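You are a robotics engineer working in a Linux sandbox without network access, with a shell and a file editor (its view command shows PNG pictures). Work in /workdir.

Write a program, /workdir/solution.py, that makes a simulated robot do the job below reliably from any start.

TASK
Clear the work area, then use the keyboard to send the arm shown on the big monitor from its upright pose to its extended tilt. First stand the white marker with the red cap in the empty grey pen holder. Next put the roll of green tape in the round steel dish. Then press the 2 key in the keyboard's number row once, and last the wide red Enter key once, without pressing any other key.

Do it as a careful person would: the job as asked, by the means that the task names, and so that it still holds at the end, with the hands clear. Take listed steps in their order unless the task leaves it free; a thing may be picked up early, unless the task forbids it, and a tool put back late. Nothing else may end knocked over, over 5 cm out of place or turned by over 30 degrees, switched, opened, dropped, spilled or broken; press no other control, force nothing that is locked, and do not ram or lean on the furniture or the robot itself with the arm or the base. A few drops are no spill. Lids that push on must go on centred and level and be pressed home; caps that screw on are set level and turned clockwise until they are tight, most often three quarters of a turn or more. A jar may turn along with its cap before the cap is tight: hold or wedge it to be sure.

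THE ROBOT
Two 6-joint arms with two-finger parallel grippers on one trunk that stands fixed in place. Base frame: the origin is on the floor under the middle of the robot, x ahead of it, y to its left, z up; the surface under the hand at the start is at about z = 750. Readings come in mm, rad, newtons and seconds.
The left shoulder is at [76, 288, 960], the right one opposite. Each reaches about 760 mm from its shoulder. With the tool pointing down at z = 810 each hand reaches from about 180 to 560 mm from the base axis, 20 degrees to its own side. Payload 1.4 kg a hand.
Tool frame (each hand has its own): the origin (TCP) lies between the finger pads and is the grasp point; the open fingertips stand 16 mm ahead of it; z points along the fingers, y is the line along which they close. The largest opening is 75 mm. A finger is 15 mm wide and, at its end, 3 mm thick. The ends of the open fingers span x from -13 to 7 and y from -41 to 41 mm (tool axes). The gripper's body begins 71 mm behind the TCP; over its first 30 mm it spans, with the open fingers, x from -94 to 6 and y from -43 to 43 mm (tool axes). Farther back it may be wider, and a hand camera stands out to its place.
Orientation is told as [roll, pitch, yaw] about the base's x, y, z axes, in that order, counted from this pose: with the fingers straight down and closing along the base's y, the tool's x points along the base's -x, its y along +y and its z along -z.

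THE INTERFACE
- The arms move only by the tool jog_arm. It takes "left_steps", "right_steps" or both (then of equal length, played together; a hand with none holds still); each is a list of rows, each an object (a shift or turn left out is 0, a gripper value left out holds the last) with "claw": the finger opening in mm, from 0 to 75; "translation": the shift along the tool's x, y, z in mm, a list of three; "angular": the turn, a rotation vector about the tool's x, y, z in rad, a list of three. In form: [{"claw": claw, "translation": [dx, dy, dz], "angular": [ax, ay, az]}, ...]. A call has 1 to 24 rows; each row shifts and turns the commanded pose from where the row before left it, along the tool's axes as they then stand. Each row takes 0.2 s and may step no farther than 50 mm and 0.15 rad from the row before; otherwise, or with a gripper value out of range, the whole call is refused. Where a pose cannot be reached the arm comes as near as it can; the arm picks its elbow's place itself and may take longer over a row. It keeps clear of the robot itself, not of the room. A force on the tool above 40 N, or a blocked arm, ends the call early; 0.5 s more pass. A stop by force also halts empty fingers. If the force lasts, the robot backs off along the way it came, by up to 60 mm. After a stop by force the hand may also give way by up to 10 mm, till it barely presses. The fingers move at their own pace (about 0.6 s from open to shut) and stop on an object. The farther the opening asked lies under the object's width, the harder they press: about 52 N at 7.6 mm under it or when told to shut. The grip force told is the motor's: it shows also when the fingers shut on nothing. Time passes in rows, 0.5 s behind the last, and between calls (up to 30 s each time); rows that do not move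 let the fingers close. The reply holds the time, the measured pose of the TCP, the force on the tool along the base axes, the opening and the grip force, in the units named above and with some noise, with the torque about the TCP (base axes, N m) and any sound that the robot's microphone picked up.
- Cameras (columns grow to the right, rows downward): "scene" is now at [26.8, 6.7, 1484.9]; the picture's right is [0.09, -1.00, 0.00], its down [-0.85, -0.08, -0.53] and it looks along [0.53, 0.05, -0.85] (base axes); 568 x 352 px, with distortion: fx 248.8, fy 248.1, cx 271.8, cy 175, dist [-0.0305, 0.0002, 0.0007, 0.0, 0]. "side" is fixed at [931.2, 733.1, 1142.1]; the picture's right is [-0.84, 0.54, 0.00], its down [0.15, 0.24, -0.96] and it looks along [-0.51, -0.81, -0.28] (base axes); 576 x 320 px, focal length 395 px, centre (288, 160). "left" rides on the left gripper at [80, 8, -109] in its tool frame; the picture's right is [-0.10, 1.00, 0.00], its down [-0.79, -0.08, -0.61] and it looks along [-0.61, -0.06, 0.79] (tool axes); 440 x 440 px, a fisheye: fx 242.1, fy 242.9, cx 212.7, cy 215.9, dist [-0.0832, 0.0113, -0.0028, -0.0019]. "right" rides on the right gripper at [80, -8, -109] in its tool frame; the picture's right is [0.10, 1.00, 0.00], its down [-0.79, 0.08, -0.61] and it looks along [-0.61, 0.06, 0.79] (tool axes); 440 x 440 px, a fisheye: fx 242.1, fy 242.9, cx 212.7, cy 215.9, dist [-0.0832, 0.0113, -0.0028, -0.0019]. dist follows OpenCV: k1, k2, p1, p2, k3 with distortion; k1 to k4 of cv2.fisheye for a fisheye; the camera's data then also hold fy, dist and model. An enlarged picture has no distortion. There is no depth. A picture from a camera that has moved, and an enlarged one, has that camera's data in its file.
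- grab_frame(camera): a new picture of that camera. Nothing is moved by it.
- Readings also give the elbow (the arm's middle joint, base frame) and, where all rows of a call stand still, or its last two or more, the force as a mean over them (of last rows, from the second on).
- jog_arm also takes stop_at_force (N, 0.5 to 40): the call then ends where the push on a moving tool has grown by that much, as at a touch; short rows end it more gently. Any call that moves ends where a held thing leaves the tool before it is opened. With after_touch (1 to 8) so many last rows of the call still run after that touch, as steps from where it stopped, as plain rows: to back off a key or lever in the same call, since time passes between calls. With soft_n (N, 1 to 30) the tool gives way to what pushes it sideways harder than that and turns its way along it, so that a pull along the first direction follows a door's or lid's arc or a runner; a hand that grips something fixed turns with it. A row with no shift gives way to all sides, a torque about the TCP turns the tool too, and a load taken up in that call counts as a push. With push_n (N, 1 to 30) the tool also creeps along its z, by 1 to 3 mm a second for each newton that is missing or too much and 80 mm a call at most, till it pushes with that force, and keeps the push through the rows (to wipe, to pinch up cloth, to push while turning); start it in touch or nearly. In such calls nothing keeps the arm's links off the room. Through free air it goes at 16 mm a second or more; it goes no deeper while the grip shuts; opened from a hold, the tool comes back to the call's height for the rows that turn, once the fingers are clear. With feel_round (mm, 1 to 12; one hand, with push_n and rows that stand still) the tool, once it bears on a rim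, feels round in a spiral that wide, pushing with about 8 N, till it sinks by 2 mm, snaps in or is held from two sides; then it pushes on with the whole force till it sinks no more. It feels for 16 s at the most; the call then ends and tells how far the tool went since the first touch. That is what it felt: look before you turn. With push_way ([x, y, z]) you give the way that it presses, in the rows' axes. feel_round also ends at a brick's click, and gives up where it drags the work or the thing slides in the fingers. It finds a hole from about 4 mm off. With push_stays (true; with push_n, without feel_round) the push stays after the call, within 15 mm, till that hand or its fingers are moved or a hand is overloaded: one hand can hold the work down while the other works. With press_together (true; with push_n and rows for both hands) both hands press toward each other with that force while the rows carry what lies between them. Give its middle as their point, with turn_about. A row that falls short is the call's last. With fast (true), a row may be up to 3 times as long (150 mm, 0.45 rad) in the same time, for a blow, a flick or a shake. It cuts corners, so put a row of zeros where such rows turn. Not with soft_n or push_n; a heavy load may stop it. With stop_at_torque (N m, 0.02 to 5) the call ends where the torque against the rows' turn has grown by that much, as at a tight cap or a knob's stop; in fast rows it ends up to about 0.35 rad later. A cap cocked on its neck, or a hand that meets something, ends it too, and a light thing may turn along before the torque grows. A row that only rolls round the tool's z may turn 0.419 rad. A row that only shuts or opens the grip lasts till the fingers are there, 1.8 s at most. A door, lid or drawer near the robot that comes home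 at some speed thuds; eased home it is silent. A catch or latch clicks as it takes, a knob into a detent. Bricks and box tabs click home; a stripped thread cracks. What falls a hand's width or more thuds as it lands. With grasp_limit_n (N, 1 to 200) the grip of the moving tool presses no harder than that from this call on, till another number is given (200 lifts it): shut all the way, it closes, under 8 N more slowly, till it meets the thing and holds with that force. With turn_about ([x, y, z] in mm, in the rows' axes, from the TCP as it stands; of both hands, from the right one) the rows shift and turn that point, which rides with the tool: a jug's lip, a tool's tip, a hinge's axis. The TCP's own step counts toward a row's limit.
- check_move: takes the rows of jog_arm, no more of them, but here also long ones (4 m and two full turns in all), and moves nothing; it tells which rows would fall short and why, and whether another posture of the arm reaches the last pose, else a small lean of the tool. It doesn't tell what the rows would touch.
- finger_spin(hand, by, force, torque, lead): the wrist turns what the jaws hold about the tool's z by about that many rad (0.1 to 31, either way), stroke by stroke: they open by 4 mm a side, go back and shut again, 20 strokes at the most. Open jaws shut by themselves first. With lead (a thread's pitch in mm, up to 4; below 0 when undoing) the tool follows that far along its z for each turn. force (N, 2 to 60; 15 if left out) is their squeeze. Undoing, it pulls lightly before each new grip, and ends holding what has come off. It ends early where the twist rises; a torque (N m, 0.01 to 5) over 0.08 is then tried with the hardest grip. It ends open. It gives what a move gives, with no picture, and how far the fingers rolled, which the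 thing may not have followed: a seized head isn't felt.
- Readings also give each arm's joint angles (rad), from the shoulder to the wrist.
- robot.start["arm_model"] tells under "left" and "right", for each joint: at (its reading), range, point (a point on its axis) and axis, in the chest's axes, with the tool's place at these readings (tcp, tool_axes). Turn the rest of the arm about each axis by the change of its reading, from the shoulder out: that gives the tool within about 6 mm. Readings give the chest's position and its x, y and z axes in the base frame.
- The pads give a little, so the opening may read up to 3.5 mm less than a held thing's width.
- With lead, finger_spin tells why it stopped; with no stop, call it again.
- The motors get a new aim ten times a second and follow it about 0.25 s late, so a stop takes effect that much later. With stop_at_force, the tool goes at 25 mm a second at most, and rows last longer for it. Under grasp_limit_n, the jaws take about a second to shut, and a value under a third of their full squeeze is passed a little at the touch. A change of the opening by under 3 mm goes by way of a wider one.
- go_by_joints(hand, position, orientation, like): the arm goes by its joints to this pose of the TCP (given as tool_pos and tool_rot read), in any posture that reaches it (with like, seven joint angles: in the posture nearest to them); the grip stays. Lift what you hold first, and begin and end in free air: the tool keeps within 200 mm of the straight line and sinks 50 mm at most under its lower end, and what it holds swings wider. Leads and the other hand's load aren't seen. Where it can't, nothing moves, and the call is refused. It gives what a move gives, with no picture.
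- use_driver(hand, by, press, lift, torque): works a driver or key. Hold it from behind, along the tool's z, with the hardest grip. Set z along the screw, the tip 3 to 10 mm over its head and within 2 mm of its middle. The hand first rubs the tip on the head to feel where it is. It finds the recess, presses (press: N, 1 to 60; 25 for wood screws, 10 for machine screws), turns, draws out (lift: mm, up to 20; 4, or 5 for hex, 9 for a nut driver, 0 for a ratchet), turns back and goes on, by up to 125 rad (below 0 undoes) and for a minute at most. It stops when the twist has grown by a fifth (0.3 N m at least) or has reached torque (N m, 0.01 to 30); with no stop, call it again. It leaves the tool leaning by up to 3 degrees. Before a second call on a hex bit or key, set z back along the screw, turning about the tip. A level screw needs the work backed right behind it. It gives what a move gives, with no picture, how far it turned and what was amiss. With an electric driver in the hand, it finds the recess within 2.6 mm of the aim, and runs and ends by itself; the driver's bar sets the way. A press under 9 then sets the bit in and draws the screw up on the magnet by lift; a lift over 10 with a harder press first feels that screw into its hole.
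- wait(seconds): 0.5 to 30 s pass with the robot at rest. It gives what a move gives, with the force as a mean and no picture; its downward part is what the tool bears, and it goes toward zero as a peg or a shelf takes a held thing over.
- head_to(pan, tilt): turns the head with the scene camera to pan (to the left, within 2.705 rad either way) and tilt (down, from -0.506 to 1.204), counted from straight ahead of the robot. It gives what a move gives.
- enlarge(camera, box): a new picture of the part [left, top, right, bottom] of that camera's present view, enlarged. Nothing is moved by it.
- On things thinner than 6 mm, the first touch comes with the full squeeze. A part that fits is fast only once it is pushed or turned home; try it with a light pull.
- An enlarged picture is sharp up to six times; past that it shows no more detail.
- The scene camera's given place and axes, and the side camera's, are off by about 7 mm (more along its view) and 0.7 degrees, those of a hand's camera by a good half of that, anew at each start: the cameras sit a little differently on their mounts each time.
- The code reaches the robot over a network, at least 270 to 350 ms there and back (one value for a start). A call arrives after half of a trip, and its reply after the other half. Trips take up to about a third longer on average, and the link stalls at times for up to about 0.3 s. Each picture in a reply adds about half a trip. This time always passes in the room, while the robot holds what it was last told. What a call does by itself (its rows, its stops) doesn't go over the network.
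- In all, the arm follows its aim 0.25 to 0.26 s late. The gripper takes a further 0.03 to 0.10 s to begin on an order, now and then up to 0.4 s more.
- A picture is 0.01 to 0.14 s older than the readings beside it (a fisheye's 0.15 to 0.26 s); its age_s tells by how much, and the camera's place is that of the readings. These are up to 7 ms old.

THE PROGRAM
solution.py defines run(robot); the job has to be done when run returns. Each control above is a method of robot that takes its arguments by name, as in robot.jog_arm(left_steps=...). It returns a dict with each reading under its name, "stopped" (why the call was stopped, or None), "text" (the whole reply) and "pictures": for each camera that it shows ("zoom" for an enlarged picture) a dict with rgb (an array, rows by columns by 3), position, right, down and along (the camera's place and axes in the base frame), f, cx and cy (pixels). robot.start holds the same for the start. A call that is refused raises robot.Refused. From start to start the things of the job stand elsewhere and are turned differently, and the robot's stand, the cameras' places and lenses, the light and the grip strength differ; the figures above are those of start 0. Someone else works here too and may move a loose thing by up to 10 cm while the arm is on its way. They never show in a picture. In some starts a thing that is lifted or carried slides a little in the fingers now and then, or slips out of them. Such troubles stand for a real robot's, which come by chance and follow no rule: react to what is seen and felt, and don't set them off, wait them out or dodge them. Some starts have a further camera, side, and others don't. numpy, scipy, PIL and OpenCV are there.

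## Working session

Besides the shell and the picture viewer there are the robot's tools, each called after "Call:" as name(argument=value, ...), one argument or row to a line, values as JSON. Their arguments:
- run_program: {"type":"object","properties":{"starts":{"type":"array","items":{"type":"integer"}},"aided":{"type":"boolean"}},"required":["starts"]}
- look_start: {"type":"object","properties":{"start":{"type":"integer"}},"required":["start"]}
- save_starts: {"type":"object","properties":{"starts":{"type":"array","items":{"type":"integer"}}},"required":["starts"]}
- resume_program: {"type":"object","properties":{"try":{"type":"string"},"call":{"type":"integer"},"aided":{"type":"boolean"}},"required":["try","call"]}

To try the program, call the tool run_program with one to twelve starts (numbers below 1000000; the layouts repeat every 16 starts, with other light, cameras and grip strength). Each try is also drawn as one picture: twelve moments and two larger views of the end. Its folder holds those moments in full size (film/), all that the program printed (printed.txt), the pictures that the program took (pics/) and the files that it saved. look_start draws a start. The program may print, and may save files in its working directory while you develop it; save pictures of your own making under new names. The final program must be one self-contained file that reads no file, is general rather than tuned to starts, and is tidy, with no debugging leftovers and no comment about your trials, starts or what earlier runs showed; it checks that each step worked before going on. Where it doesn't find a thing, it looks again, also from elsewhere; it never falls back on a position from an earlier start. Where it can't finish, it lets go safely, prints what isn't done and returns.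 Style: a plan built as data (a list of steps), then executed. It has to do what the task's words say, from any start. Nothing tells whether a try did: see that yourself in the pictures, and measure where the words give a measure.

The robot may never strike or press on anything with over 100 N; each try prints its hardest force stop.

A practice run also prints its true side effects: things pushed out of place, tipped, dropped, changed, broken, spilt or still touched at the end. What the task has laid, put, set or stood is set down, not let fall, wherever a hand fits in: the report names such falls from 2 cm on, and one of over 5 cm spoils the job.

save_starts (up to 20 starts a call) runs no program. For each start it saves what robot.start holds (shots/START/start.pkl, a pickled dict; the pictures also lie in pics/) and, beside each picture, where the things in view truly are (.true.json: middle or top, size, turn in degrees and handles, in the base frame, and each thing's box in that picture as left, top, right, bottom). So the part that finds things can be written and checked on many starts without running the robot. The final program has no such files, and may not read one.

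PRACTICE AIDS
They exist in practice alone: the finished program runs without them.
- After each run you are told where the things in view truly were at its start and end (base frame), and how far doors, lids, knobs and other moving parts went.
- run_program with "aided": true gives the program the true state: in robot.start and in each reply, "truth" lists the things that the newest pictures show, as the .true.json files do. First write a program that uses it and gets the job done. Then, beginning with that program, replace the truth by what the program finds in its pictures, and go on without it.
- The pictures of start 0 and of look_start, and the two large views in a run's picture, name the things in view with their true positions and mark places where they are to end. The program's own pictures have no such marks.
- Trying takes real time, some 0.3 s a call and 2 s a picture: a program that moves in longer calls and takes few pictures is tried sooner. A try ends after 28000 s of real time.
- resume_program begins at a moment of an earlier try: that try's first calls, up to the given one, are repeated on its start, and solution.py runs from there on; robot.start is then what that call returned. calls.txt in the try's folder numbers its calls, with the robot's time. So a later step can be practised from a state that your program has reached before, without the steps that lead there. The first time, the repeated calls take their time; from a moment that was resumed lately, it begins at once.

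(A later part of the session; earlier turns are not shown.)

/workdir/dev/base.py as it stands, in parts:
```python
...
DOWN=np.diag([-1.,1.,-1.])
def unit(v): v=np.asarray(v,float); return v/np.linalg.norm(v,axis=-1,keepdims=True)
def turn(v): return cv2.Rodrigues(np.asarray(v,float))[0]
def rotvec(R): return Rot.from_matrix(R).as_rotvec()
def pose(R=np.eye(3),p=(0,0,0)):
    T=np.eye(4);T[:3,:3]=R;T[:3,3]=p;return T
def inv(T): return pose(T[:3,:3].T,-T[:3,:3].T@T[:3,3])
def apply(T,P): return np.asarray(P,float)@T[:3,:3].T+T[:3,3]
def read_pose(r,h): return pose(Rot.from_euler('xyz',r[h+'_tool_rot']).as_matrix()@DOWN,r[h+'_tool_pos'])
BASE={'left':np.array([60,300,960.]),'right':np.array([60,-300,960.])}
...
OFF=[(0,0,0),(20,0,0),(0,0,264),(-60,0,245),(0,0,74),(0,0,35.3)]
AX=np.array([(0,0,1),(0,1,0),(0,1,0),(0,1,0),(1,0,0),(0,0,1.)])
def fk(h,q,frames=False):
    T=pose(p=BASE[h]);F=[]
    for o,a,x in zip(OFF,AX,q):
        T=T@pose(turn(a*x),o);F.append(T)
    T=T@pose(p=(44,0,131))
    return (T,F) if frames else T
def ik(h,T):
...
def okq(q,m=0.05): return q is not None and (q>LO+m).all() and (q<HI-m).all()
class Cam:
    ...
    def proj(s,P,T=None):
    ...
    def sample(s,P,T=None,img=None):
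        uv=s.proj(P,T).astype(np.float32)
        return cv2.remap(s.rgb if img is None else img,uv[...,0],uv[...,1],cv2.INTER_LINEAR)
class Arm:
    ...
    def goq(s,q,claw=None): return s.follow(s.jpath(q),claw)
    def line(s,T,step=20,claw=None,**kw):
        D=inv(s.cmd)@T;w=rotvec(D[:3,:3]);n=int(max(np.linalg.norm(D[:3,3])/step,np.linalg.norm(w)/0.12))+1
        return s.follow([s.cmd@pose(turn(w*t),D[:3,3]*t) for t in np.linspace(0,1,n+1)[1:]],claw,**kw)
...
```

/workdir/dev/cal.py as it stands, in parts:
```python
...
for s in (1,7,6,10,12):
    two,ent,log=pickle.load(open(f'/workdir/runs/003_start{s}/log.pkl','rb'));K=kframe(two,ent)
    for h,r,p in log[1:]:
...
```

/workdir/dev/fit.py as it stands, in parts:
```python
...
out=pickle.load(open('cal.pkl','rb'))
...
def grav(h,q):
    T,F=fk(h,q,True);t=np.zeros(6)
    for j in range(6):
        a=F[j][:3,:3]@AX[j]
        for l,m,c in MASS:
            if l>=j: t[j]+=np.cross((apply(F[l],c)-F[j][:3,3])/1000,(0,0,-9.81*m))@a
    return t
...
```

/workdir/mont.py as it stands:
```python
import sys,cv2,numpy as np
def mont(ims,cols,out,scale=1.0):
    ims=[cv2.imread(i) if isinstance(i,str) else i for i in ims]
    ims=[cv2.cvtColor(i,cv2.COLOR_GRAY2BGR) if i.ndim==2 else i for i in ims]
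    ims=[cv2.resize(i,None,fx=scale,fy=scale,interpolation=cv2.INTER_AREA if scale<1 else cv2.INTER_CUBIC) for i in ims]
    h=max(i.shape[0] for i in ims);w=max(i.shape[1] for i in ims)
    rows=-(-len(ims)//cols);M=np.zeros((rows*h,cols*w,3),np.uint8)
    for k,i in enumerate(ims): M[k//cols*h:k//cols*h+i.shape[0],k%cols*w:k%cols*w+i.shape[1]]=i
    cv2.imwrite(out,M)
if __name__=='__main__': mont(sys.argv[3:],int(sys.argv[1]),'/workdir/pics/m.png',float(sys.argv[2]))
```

```bash
cd /workdir/dev; cat > fit2.py <<'E'
from fit import *
def fk2(h,q,dl):
    T=pose(p=BASE[h])
    for o,a,x,l in zip(OFF,AX,q,dl): T=T@pose(turn(a*x),np.array(o)*(1+l))
    return T@pose(p=(44,0,131))
for (s,h),L in out.items():
    prev=None
    for d in L:
        d['dir']=np.sign(d['q']-prev) if prev is not None else np.zeros(6);prev=d['q'];d['g']=grav(h,d['q'])
    L=[d for d in L if d['n']>=30]
    def res(x,use,prior=True):
        o=[]
        for d in L:
            dq=x[6:12]*.03+x[12:18]*np.tanh(d['g']/.05)*.002*use[0]+x[18:24]*d['g']*np.array([1,1,1,5,5,5])*.001*use[0]+x[24:30]*d['dir']*.002*use[0]
            B=pose(p=BASE[h])@pose(turn(x[30:33]*.005*use[1]),x[33:36]*3*use[1])@pose(p=-BASE[h])
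            Tt=B@fk2(h,d['q']+dq,x[36:42]*.01*use[2])@inv(fk(h,d['q']))@d['C']@pose(turn(x[:3]*.007),x[3:6]*3)
            X=inv(d['C'])@d['R'];D=inv(Tt@X)@d['T']@X;o.append(np.r_[D[:3,3]/.7,np.degrees(rotvec(D[:3,:3]))/.15])
        return np.r_[np.ravel(o),x] if prior else np.array(o)
    x=least_squares(res,np.zeros(42),args=([0,0,0],),loss='soft_l1').x;r=res(x,[0,0,0],False);bad=np.abs(r).max(1)>8
    print(s,h,[(d['n'],round(d['e']*1e3,1),k.round(0).tolist()) for d,b,k in zip(L,bad,r) if b]);L=[d for d,b in zip(L,bad) if not b]
    for use in([0,0,0],[1,0,0],[1,1,1]):
        x=least_squares(res,np.zeros(42),args=(use,)).x;r=res(x,use,False)
        print('   rms',(np.sqrt((r**2).mean(0))*([.7]*3+[.15]*3)),(x[3:6]*3).round(1),np.degrees(x[6:12]*.03).round(1),*([np.degrees(x[30:33]*.005),(x[33:36]*3).round(1),x[38:41]] if use[1] else []))
E
python3 fit2.py; cd /workdir; python3 - <<'E'
import sys,pickle; sys.path.insert(0,'/workdir/dev')
from base import *
from mont import mont
ims=[]
for s in (1,7,6,10,12):
  d=pickle.load(open(f'shots/{s}/start.pkl','rb'))
  for h in BASE:
    c=Cam(d['pictures'][h]);T=read_pose(d,h);im=cv2.resize(c.rgb[:,:,::-1],None,fx=2,fy=2,interpolation=cv2.INTER_CUBIC)
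    for p in [(0,37.5,16),(0,-37.5,16),(7,37.5,16),(7,-37.5,16)]:
        u=(c.proj(apply(T,[p]))[0]+.5)*2;cv2.circle(im,tuple(u.astype(int)),2,(0,255,0),-1)
    ims.append(im[320:480,240:600])
mont(ims,4,'pics/m.png')
E
```

```text
1 left []
   rms [1.31 0.81 0.94 0.26 0.21 0.21] [1.2 1.1 0.4] [-0.1 -0.7  1.5 -1.4 -0.2 -0. ]
   rms [1.03 0.71 0.8  0.22 0.23 0.13] [1.4 1.5 0.3] [-0.1 -1.   1.6 -1.5 -0.2 -0. ]
   rms [0.47 0.44 0.53 0.11 0.17 0.07] [1.3 1.  0.8] [ 0.   1.  -0.4 -0.4 -0.1  0. ] [ 0.05 -0.79  0.  ] [-2.5 -0.6 -3.2] [-0.43 -0.89 -1.1 ]
1 right []
   rms [0.75 0.37 0.53 0.13 0.12 0.09] [ 4.3 -5.6 -2.7] [-0.5  0.8 -0.7  2.  -0.7 -2.2]
   rms [0.39 0.29 0.38 0.14 0.08 0.03] [ 4.2 -4.6 -3.5] [-0.5  1.3 -0.9  2.  -0.6 -2.2]
   rms [0.3  0.21 0.22 0.07 0.07 0.04] [ 3.8 -4.2 -4. ] [-0.3  0.6 -0.4  1.9 -0.9 -1.8] [-0.35 -0.22 -0.01] [ 3.5 -0.2 -0.6] [ 0.01  0.01 -0.07]
7 left []
   rms [1.61 0.74 0.76 0.28 0.36 0.2 ] [ 2.9  1.8 -2.3] [-1.4 -0.1  0.6 -0.7 -3.2  0.1]
   rms [1.1  0.51 0.48 0.26 0.28 0.1 ] [ 3.1  1.9 -1.9] [-1.5 -0.7  0.7 -0.7 -3.3  0. ]
   rms [0.76 0.43 0.33 0.15 0.27 0.09] [ 3.   0.8 -1.6] [-1.  -0.9  0.7 -0.6 -3.2  0.4] [ 0.03 -0.15 -0.03] [-2.2 -3.2 -1.2] [ 0.11  0.42 -0.61]
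7 right []
   rms [1.23 1.32 0.79 0.19 0.15 0.11] [ 1.2 -1.4  0.8] [ 0.6  1.2 -1.4  2.1  2.5 -1. ]
   rms [0.64 0.64 0.56 0.12 0.14 0.1 ] [ 1.5 -1.1 -0.1] [ 0.6  1.4 -1.7  1.9  2.6 -1.1]
   rms [0.42 0.3  0.38 0.1  0.1  0.1 ] [ 0.9 -0.6 -0.8] [ 0.8  0.5 -0.2  1.4  2.5 -0.7] [-0.21 -0.17  0.02] [4.4 1.1 0.6] [-0.02  0.   -0.01]
6 left []
   rms [1.64 0.99 1.51 0.36 0.44 0.28] [-0.5 -4.5 -5.9] [-0.7  0.9 -1.2  1.2 -1.1  3.4]
   rms [1.15 0.62 1.39 0.23 0.34 0.13] [-0.5 -3.2 -7.3] [-0.7  1.4 -0.9  0.7 -1.1  3.4]
   rms [0.74 0.59 0.72 0.2  0.32 0.14] [-0.8 -2.1 -8.4] [-0.5  0.8 -0.   0.6 -1.3  3.5] [-0.5  -0.6  -0.01] [ 3.2 -2.7 -1.9] [-0.16  0.2  -0.25]
6 right []
   rms [1.44 1.16 0.94 0.25 0.36 0.16] [ 2.7 -1.4  3.3] [-0.9  0.9 -0.1  2.5  0.9  1.8]
   rms [0.81 0.75 0.84 0.26 0.29 0.12] [ 2.4 -1.6  3. ] [-0.9  0.9 -0.5  2.5  0.8  1.8]
   rms [0.38 0.33 0.43 0.11 0.12 0.08] [ 2.4 -1.1  2. ] [0.  0.4 0.1 2.4 0.7 2.7] [-0.33 -0.48  0.  ] [ 9.1 -1.7 -0.7] [-0.31 -0.12 -0.79]
10 left []
   rms [1.52 1.09 0.72 0.17 0.23 0.12] [ 2.8  2.8 -5.8] [ 0.8  1.2 -1.   1.5  1.4  1.3]
   rms [0.61 0.62 0.49 0.14 0.13 0.1 ] [ 2.8  2.7 -5.1] [ 0.8  0.6 -0.7  1.5  1.4  1.3]
   rms [0.45 0.4  0.4  0.09 0.07 0.09] [ 3.7  2.7 -5.3] [ 0.4  0.6 -0.2  0.9  1.5  0.8] [ 0.21 -0.42  0.01] [2.5 2.5 0.6] [ 0.01  0.57 -0.19]
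10 right []
   rms [0.76 0.84 0.81 0.36 0.31 0.16] [-6.5  4.  -4.6] [-0.2  0.1  0.3 -0.5 -1.  -0.1]
   rms [0.75 0.8  0.86 0.29 0.24 0.15] [-6.3  4.4 -5. ] [-0.3 -0.2  0.2 -0.7 -1.  -0.1]
   rms [0.78 0.64 0.56 0.24 0.23 0.15] [-6.1  4.9 -5.3] [-0.2 -1.6  1.3 -0.6 -1.  -0.1] [ 0.01 -0.34 -0.01] [ 1.9 -0.1 -2. ] [-0.17  1.16  0.23]
12 left [(43, np.float64(0.6), [-11.0, 1.0, -1.0, 1.0, 6.0, -1.0]), (52, np.float64(0.5), [-0.0, -14.0, 1.0, -2.0, 0.0, 1.0]), (46, np.float64(0.8), [-7.0, -10.0, -1.0, 1.0, -0.0, 1.0]), (43, np.float64(0.5), [13.0, -5.0, 7.0, 0.0, 1.0, -0.0])]
   rms [2.64 1.77 2.46 0.31 0.3  0.11] [ 0.7 -9.4  5.2] [ 0.8  2.3 -3.8  5.5  1.2 -0.1]
   rms [2.12 1.22 1.34 0.35 0.36 0.13] [ 0.5 -8.9  4.2] [ 0.8  3.5 -3.7  5.2  1.1 -0.1]
   rms [0.83 0.47 0.33 0.12 0.25 0.05] [-0.9 -4.4  0.8] [ 0.3  0.1 -0.5  4.6  1.  -0.6] [-0.1  -0.42  0.01] [13.   3.1 -5.2] [-0.13  0.68 -0.49]
12 right []
   rms [1.13 1.   0.75 0.09 0.17 0.11] [-3.4  1.3  2.2] [0.6 0.5 0.3 0.6 2.6 0.3]
   rms [0.59 0.51 0.55 0.06 0.12 0.08] [-4.2  2.   1.8] [ 0.7  0.7 -0.4  0.8  2.7  0.3]
   rms [0.4  0.32 0.26 0.04 0.09 0.06] [-4.7  2.7  1.6] [0.5 0.  0.3 0.5 2.3 0.5] [-0.44 -0.31  0.01] [0.4 2.3 0.3] [-0.09  0.06 -0.15]
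```

View /workdir/pics/m.png

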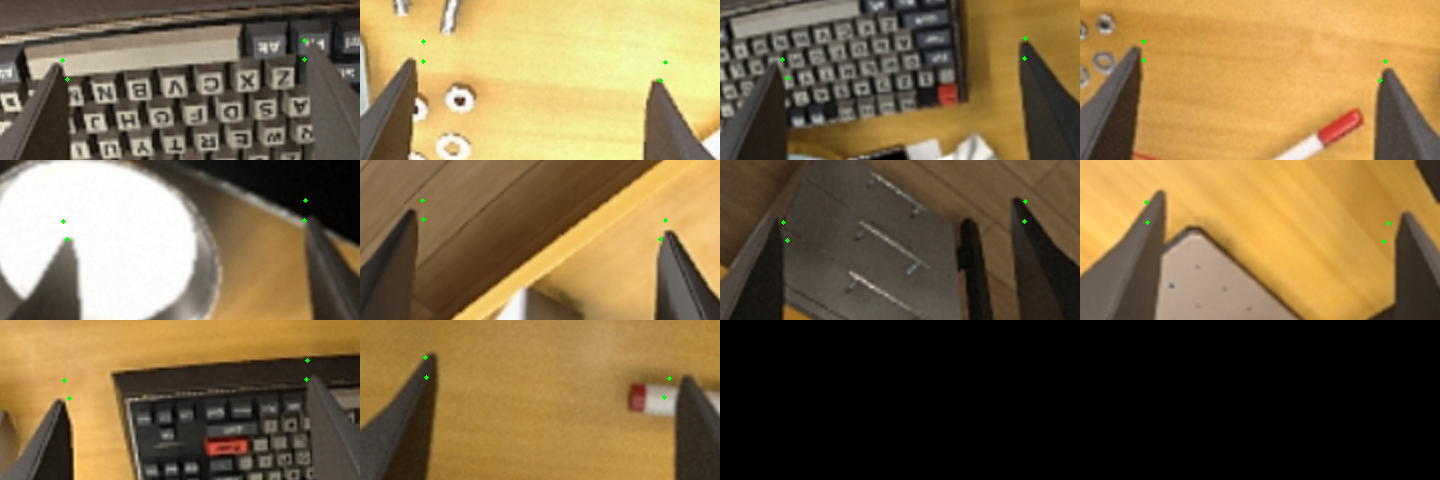

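```bash
cd /workdir; cat > solution.py <<'E'
import sys,pickle; sys.path.insert(0,'/workdir/dev')
from base import *
def run(robot):
    log=[];rng=np.random.default_rng(1)
    arms={h:Arm(robot,h) for h in BASE}
    park={h:ik(h,pose(turn((0,0,s))@DOWN,(200,520*s,1000))) for h,s in(('left',1),('right',-1))}
    for h,a in arms.items():
        T=a.cmd.copy();T[2,3]=max(T[2,3],980);a.line(T);a.goq(park[h],75)
    robot.head_to(pan=0,tilt=1.2);log.append(('shelf',None,robot.grab_frame(camera='scene')['pictures']['scene']))
    robot.head_to(pan=0,tilt=0.7);c=Cam(robot.grab_frame(camera='scene')['pictures']['scene'])
    def zoom(tag,P,w,r=None,c=c,name='scene'):
        uv=c.proj(np.array(P,float));log.append((tag,r,robot.enlarge(camera=name,box=[uv[0]-w,uv[1]-w*.62,uv[0]+w,uv[1]+w*.62])['pictures']['zoom']))
    a=arms['left'];M=np.array([420,120,1080.]);d=unit(M-c.T[:3,3])
    for ax,sg in((1,1),(0,1)):
        best=None
        for t in np.arange(0,6.28,.1):
            z=turn(d*t)@unit(np.cross(d,(0,0,1)))
            R=np.array([np.cross(d*sg,z),d*sg,z] if ax else [d*sg,np.cross(z,d*sg),z]).T
            q=ik('left',pose(R,M-R@(-10,0,-70)))
            if okq(q,.1) and (best is None or np.abs(q[3:]).max()<np.abs(best[3:]).max()): best=q
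        print(best)
        for claw in((0,) if ax else (0,75)):
            a.goq(best,claw);r=robot.wait(seconds=1);zoom(f'hand{ax}',M,115,r)
    a.goq(park['left'],0)
    zoom('mon',(1080,-20,1080),105)
    side=Cam(robot.start['pictures']['side'])
    for key in((521.5,346,791),(483.5,130,787)):
        yaw=np.arctan2(key[1]-300,key[0]-60);R=turn((0,0,yaw))@turn((0,-.24,0))@DOWN
        at=lambda h:pose(R,np.array(key)+(0,0,h)-R@(3,0,16))
        a.goq(ik('left',at(70)));a.line(at(10),10)
        for h in(8,6,4,2,0,-2,-4,-6,-8,-10,-4,2,10,40):
            r=a.line(at(h));print(h,apply(read_pose(r,'left'),(3,0,16))-key,r['left_contact_force'],[l for l in r['text'].split('\n') if 'sound' in l.lower()])
            if h in(10,2,0,-2,-4,-6,-10):
                g=robot.enlarge(camera='left',box=[160,130,270,240]);log.append(('tip',r,g['pictures']['zoom']));print('    ',[(t['name'],t['now']) for t in g['truth'] if abs(t.get('now',0))>0])
        a.line(at(100));a.goq(park['left'],0)
        zoom('mon',(1080,-20,1080),105)
    robot.wait(seconds=5);zoom('mon',(1080,-20,1080),105)
    pickle.dump(log,open('log.pkl','wb'))
E
```

```text
(no output)
```

Call:
run_program(
  starts=[1],
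  aided=true,
)

```text
start 1: the program ran to its end; ended at 105 s after 79 calls; force stops 0; side effects: none; picture: runs/004_start1/film.png
truly, at the start (base frame, mm): marker pen middle [461.0, -404.0, 759.0], turned -37.0 degrees; pen holder middle [357.0, -206.0, 797.0], turned 172.0 degrees; insulating tape middle [646.0, -47.0, 775.0], turned -90.0 degrees; steel parts dish middle [645.0, 190.0, 771.0], turned -90.0 degrees; two key middle [521.0, 346.0, 786.0], slid to -0.0 (shut 0.0, open 4.0); enter key middle [483.0, 130.0, 783.0], slid to -0.0 (shut 0.0, open 4.0); space key middle [445.0, 263.0, 781.0], slid to -0.0 (shut 0.0, open 4.0); alt key middle [445.0, 334.0, 780.0], slid to -0.0 (shut 0.0, open 4.0); letter c key middle [464.0, 303.0, 781.0], slid to -0.0 (shut 0.0, open 4.0); letter v key middle [464.0, 284.0, 781.0], slid to -0.0 (shut 0.0, open 4.0); letter x key middle [464.0, 322.0, 781.0], slid to -0.0 (shut 0.0, open 4.0); letter b key middle [464.0, 265.0, 781.0], slid to -0.0 (shut 0.0, open 4.0); function key middle [445.0, 358.0, 780.0], slid to -0.0 (shut 0.0, open 4.0); letter z key middle [464.0, 341.0, 781.0], slid to -0.0 (shut 0.0, open 4.0); letter n key middle [464.0, 246.0, 781.0], slid to -0.0 (shut 0.0, open 4.0); letter f key middle [483.0, 294.0, 783.0], slid to -0.0 (shut 0.0, open 4.0)
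truly, at the end (base frame, mm): marker pen middle [461.0, -404.0, 759.0], turned -37.0 degrees; pen holder middle [357.0, -206.0, 797.0], turned 172.0 degrees; insulating tape middle [646.0, -47.0, 775.0], turned -90.0 degrees; steel parts dish middle [645.0, 190.0, 771.0], turned -90.0 degrees; two key middle [521.0, 346.0, 786.0], slid to -0.0 (shut 0.0, open 4.0); enter key middle [483.0, 130.0, 783.0], slid to -0.0 (shut 0.0, open 4.0); bolt middle [350.0, -570.0, 759.0], turned -10.0 degrees; bolt middle [340.0, -605.0, 759.0], turned 7.0 degrees; run switch middle [417.0, -661.0, 794.0], turned to -22.0 degrees (shut -22.0, open 22.0); nut middle [425.0, -565.0, 754.0], turned -90.0 degrees; nut middle [435.0, -595.0, 754.0], turned -70.0 degrees; ctrl key middle [445.0, 382.0, 780.0], slid to -0.0 (shut 0.0, open 4.0); function key middle [445.0, 358.0, 780.0], slid to -0.0 (shut 0.0, open 4.0); washer middle [470.0, -570.0, 751.0], turned -90.0 degrees; shift key middle [464.0, 372.0, 782.0], slid to -0.0 (shut 0.0, open 4.0); test disc middle [435.0, -750.0, 822.0], turned to -0.0 degrees (shut 0.0, open 360.0)
truly, parts that move: two key slides from 0 (shut) to 4 (open) mm: -0 at the start, -0 to 1.9 on the way, -0 at the end; enter key slides from 0 (shut) to 4 (open) mm: -0 at the start, -0 to 2 on the way, -0 at the end; space key slides from 0 (shut) to 4 (open) mm: -0 at the start, -0 to -0 on the way, -0 at the end; alt key slides from 0 (shut) to 4 (open) mm: -0 at the start, -0 to -0 on the way, -0 at the end; letter c key slides from 0 (shut) to 4 (open) mm: -0 at the start, -0 to -0 on the way, -0 at the end; letter v key slides from 0 (shut) to 4 (open) mm: -0 at the start, -0 to -0 on the way, -0 at the end; letter x key slides from 0 (shut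) to 4 (open) mm: -0 at the start, -0 to -0 on the way, -0 at the end; letter b key slides from 0 (shut) to 4 (open) mm: -0 at the start, -0 to -0 on the way, -0 at the end
[-0.23  0.18  2.17 -0.88  0.97 -0.91]
[-0.31  0.03  2.32 -0.87  0.89  0.67]
8 [ 2.4  -0.82 15.06] [-5.4, -0.4, 1.7] []
6 [ 2.83 -0.62 14.56] [-0.1, -0.7, 1.6] []
4 [ 2.98 -0.32 12.96] [1.3, -0.5, 1.8] []
2 [ 3.05 -0.32 10.36] [0.6, -0.2, 2.6] []
     []
0 [ 0.92 -0.13  5.05] [-7.4, -1.1, 0.5] []
     []
-2 [0.82 0.37 4.55] [-0.8, -1.2, 2.5] []
     []
-4 [ 1.55 -0.33  3.06] [-0.5, 0.5, 0.9] []
     []
-6 [2.07 0.07 1.56] [-1.0, 0.4, 2.1] []
     []
-8 [ 2.37 -0.43 -0.14] [-0.8, -0.7, 2.5] []
-10 [ 2.57 -0.43 -1.24] [0.3, 0.9, 2.0] []
     [('two key', 1.9)]
-4 [ 2.57 -0.43 -0.94] [-0.3, 0.1, 0.9] []
     [('two key', 1.9)]
2 [ 0.2  -0.84 -0.65] [-3.2, -0.8, -0.6] []
     [('two key', 1.1)]
10 [-3.9  -1.06  1.83] [4.1, 0.2, -3.0] []
     []
40 [-2.99 -1.16 31.63] [3.0, 0.2, -1.8] []
8 [ 2.28 -1.61 16.66] [-1.1, -0.4, 3.6] []
6 [ 1.95 -2.4  14.56] [0.2, 0.3, 1.8] []
4 [ 1.78 -2.42 12.46] [-0.4, -0.1, 2.7] []
2 [ 2.38 -2.72 10.76] [0.3, -0.5, 2.0] []
     []
0 [ 2.38 -2.62  8.66] [-0.1, 0.1, 1.8] []
     []
-2 [ 2.78 -2.82  6.86] [0.3, 0.0, 2.0] []
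     []
-4 [ 1.78 -2.32  4.56] [-0.6, 0.4, 2.2] []
     []
-6 [ 2.21 -2.53  2.86] [-0.5, 0.4, 2.5] []
     []
-8 [ 2.11 -2.23  0.36] [0.2, -0.8, 0.8] []
-10 [ 2.58 -2.21 -1.04] [0.5, -0.4, 2.6] []
     [('enter key', 1.9)]
-4 [ 2.48 -2.11 -0.84] [-1.6, 0.8, 0.5] []
     [('enter key', 2.0)]
2 [-0.9  -1.04 -1.05] [-0.8, 0.6, -1.9] []
     [('enter key', 1.9)]
10 [-5.72  0.78  2.13] [0.7, -0.4, -2.5] []
     []
40 [-3.99  0.37 32.53] [-1.8, 0.8, -2.8] []
```

```bash
cd /workdir; python3 - <<'E'
import sys,pickle,glob; sys.path.insert(0,'/workdir/dev')
from base import *
from mont import mont
log=pickle.load(open(sorted(glob.glob('runs/*_start1'))[-1]+'/log.pkl','rb'))
ims=[]
for tag,r,p in log:
    if tag.startswith('hand'):
        c=Cam(p);T=read_pose(r,'left');u,z=np.meshgrid(np.arange(-150,130,.5),np.arange(-230,40,.5))
        P=np.stack([u,0*u,z] if tag=='hand1' else [0*u-20,u,z],-1);im=c.sample(apply(T,P))[:,:,::-1].copy();im=(255*(im/255)**.6).astype(np.uint8)
        for k in range(-140,130,20): im[::3,(k+150)*2]=(0,0,255);cv2.putText(im,str(k),((k+150)*2-12,535),0,.35,(255,0,0))
        for k in range(-220,40,20): im[(k+230)*2,::3]=(0,0,255);cv2.putText(im,str(k),(0,(k+230)*2),0,.35,(255,0,0))
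        ims.append(im)
ims+=[p['rgb'][:,:,::-1] for t,r,p in log if t=='mon'][:3]
mont(ims,3,'pics/m.png')
mont([p['rgb'][:,:,::-1] for t,r,p in log if t=='shelf']+[p['rgb'][:,:,::-1] for t,r,p in log if t=='tip'][0:9:5],3,'pics/m2.png')
E
```

```text
(no output)
```

View /workdir/pics/m.png

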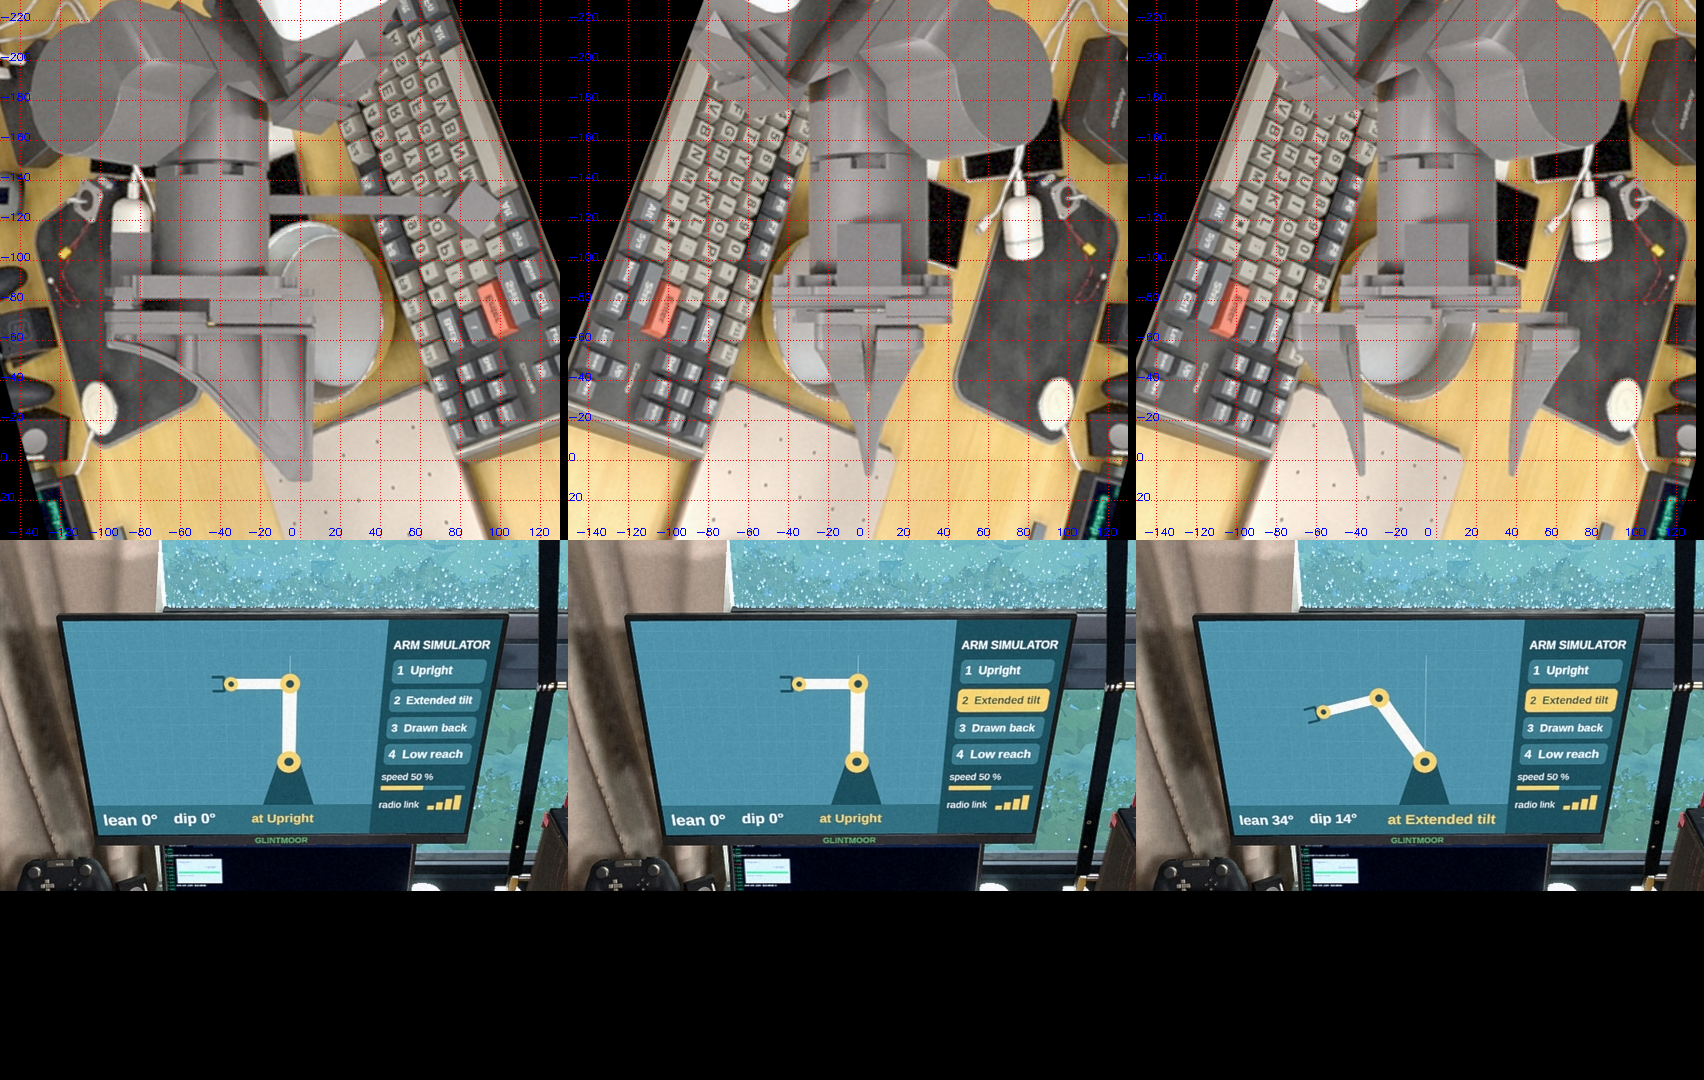

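View /workdir/pics/m2.png

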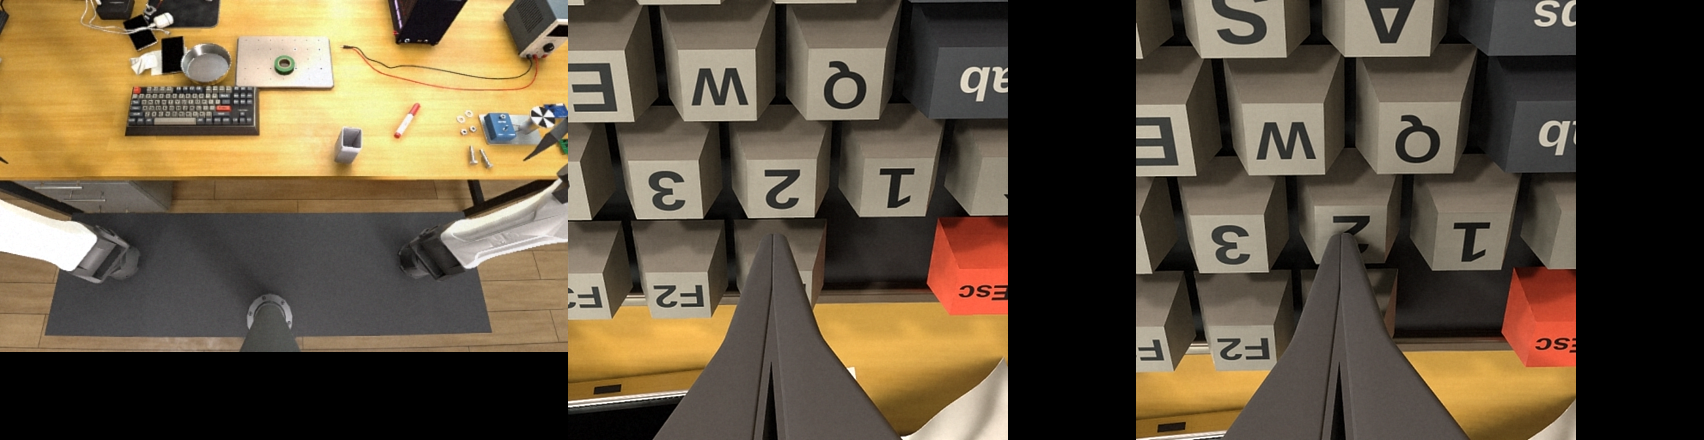

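```bash
cd /workdir/dev; cat > a1.py <<'E'
from fit import *
import glob,sys
sys.path.insert(0,'/workdir')
from mont import mont
for (s,h),L in out.items():
    Q=np.array([d['q'] for d in L]);C=np.array([ik(h,d['cmd']) for d in L]);dr=np.diff(C,axis=0);E=(C-Q)[1:]*1000
    print(s,h[0],' | '.join('%+.0f(%.0f) %+.0f(%.0f)'%(E[dr[:,j]>.03,j].mean(),E[dr[:,j]>.03,j].std(),E[dr[:,j]<-.03,j].mean(),E[dr[:,j]<-.03,j].std()) for j in range(6)))
log=pickle.load(open('/workdir/runs/004_start1/log.pkl','rb'));c=Cam(log[0][2]);print(c.T[:3,3])
for z in(880,893,905): print(z,c.at([(45,334),(492,332),(270,212),(270,316),(247,316)],z).round(0).tolist())
ims=[]
for s in(0,10):
    d=pickle.load(open(f'/workdir/shots/{s}/start.pkl','rb'));c=Cam(d['pictures']['side']);im=c.rgb[:,:,::-1].copy()
    for x in(-90,150):
      for y in(-420,420):
        for z in(893,833): cv2.circle(im,tuple(c.proj(np.array([x,y,z])).astype(int)),2,(0,255,0),-1)
    ims.append(im)
log=dict(pickle.load(open('/workdir/runs/002_start1/log.pkl','rb')))
def ortho(c,cen,yaw,w,S):
    u,v=np.meshgrid(np.arange(-w,w,1/S),np.arange(w*.7,-w*.7,-1/S));im=c.sample(apply(pose(turn((0,0,np.radians(yaw))),cen),np.stack([u,v,0*u],-1)))[:,:,::-1].copy()
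    im[::4,::10*S]=(255,0,0);im[::10*S,::4]=(255,0,0);return im
c=Cam(log['z_mk']['pictures']['zoom']);ims+=[ortho(c,(461,-404,759),-37,90,3),ortho(c,(357,-206,844),172,55,5)]
c=Cam(log['z_tape']['pictures']['zoom']);ims+=[ortho(c,(646,-47,785),-90,55,5),ortho(c,(645,190,792),-90,140,2)]
mont(ims,3,'/workdir/pics/m.png')
E
python3 a1.py
```

```text
1 l +4(2) -2(1) | +10(3) -13(2) | +6(6) -5(3) | +3(2) -6(5) | +6(1) -6(2) | +6(2) -5(2)
1 r +2(2) -4(1) | +18(3) -14(3) | +4(5) -16(7) | +8(6) -6(7) | +8(2) -9(2) | +5(3) -5(8)
7 l +2(5) -3(2) | +9(4) -17(3) | +9(6) -8(10) | +8(5) -4(5) | +4(2) -6(2) | +5(4) -4(4)
7 r +3(1) -3(2) | +13(5) -24(8) | +14(13) -6(11) | +6(7) -13(3) | +7(2) -3(3) | +6(2) -4(1)
6 l +2(1) -2(2) | +8(2) -10(1) | +6(3) -5(2) | +3(2) -6(1) | +8(1) -8(3) | +4(3) -6(3)
6 r +3(2) -2(1) | +10(4) -8(9) | -0(10) -7(6) | +3(6) -4(4) | +4(2) -5(1) | +6(3) -5(2)
10 l +3(2) -2(4) | +17(7) -12(3) | -2(6) -10(15) | +4(9) -2(6) | +7(3) -4(2) | +5(2) -4(2)
10 r +3(1) -2(2) | +10(7) -13(7) | +8(8) -3(9) | +2(5) -10(4) | +8(1) -9(4) | +4(3) -5(3)
12 l +1(2) -3(1) | +9(2) -9(3) | +5(3) -6(3) | +1(4) -4(5) | +5(2) -7(1) | +7(2) -6(4)
12 r +3(2) -4(1) | +9(5) -19(4) | +6(9) -7(5) | +8(4) -6(8) | +6(2) -6(3) | +5(2) -7(4)
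[  12.9   -0.  1472.6]
880 [[-74.0, 420.0, 880.0], [-71.0, -410.0, 880.0], [159.0, 3.0, 880.0], [-39.0, 2.0, 880.0], [-39.0, 45.0, 880.0]]
893 [[-72.0, 411.0, 893.0], [-69.0, -401.0, 893.0], [156.0, 3.0, 893.0], [-38.0, 2.0, 893.0], [-38.0, 44.0, 893.0]]
905 [[-70.0, 402.0, 905.0], [-68.0, -392.0, 905.0], [153.0, 2.0, 905.0], [-37.0, 2.0, 905.0], [-37.0, 43.0, 905.0]]
```

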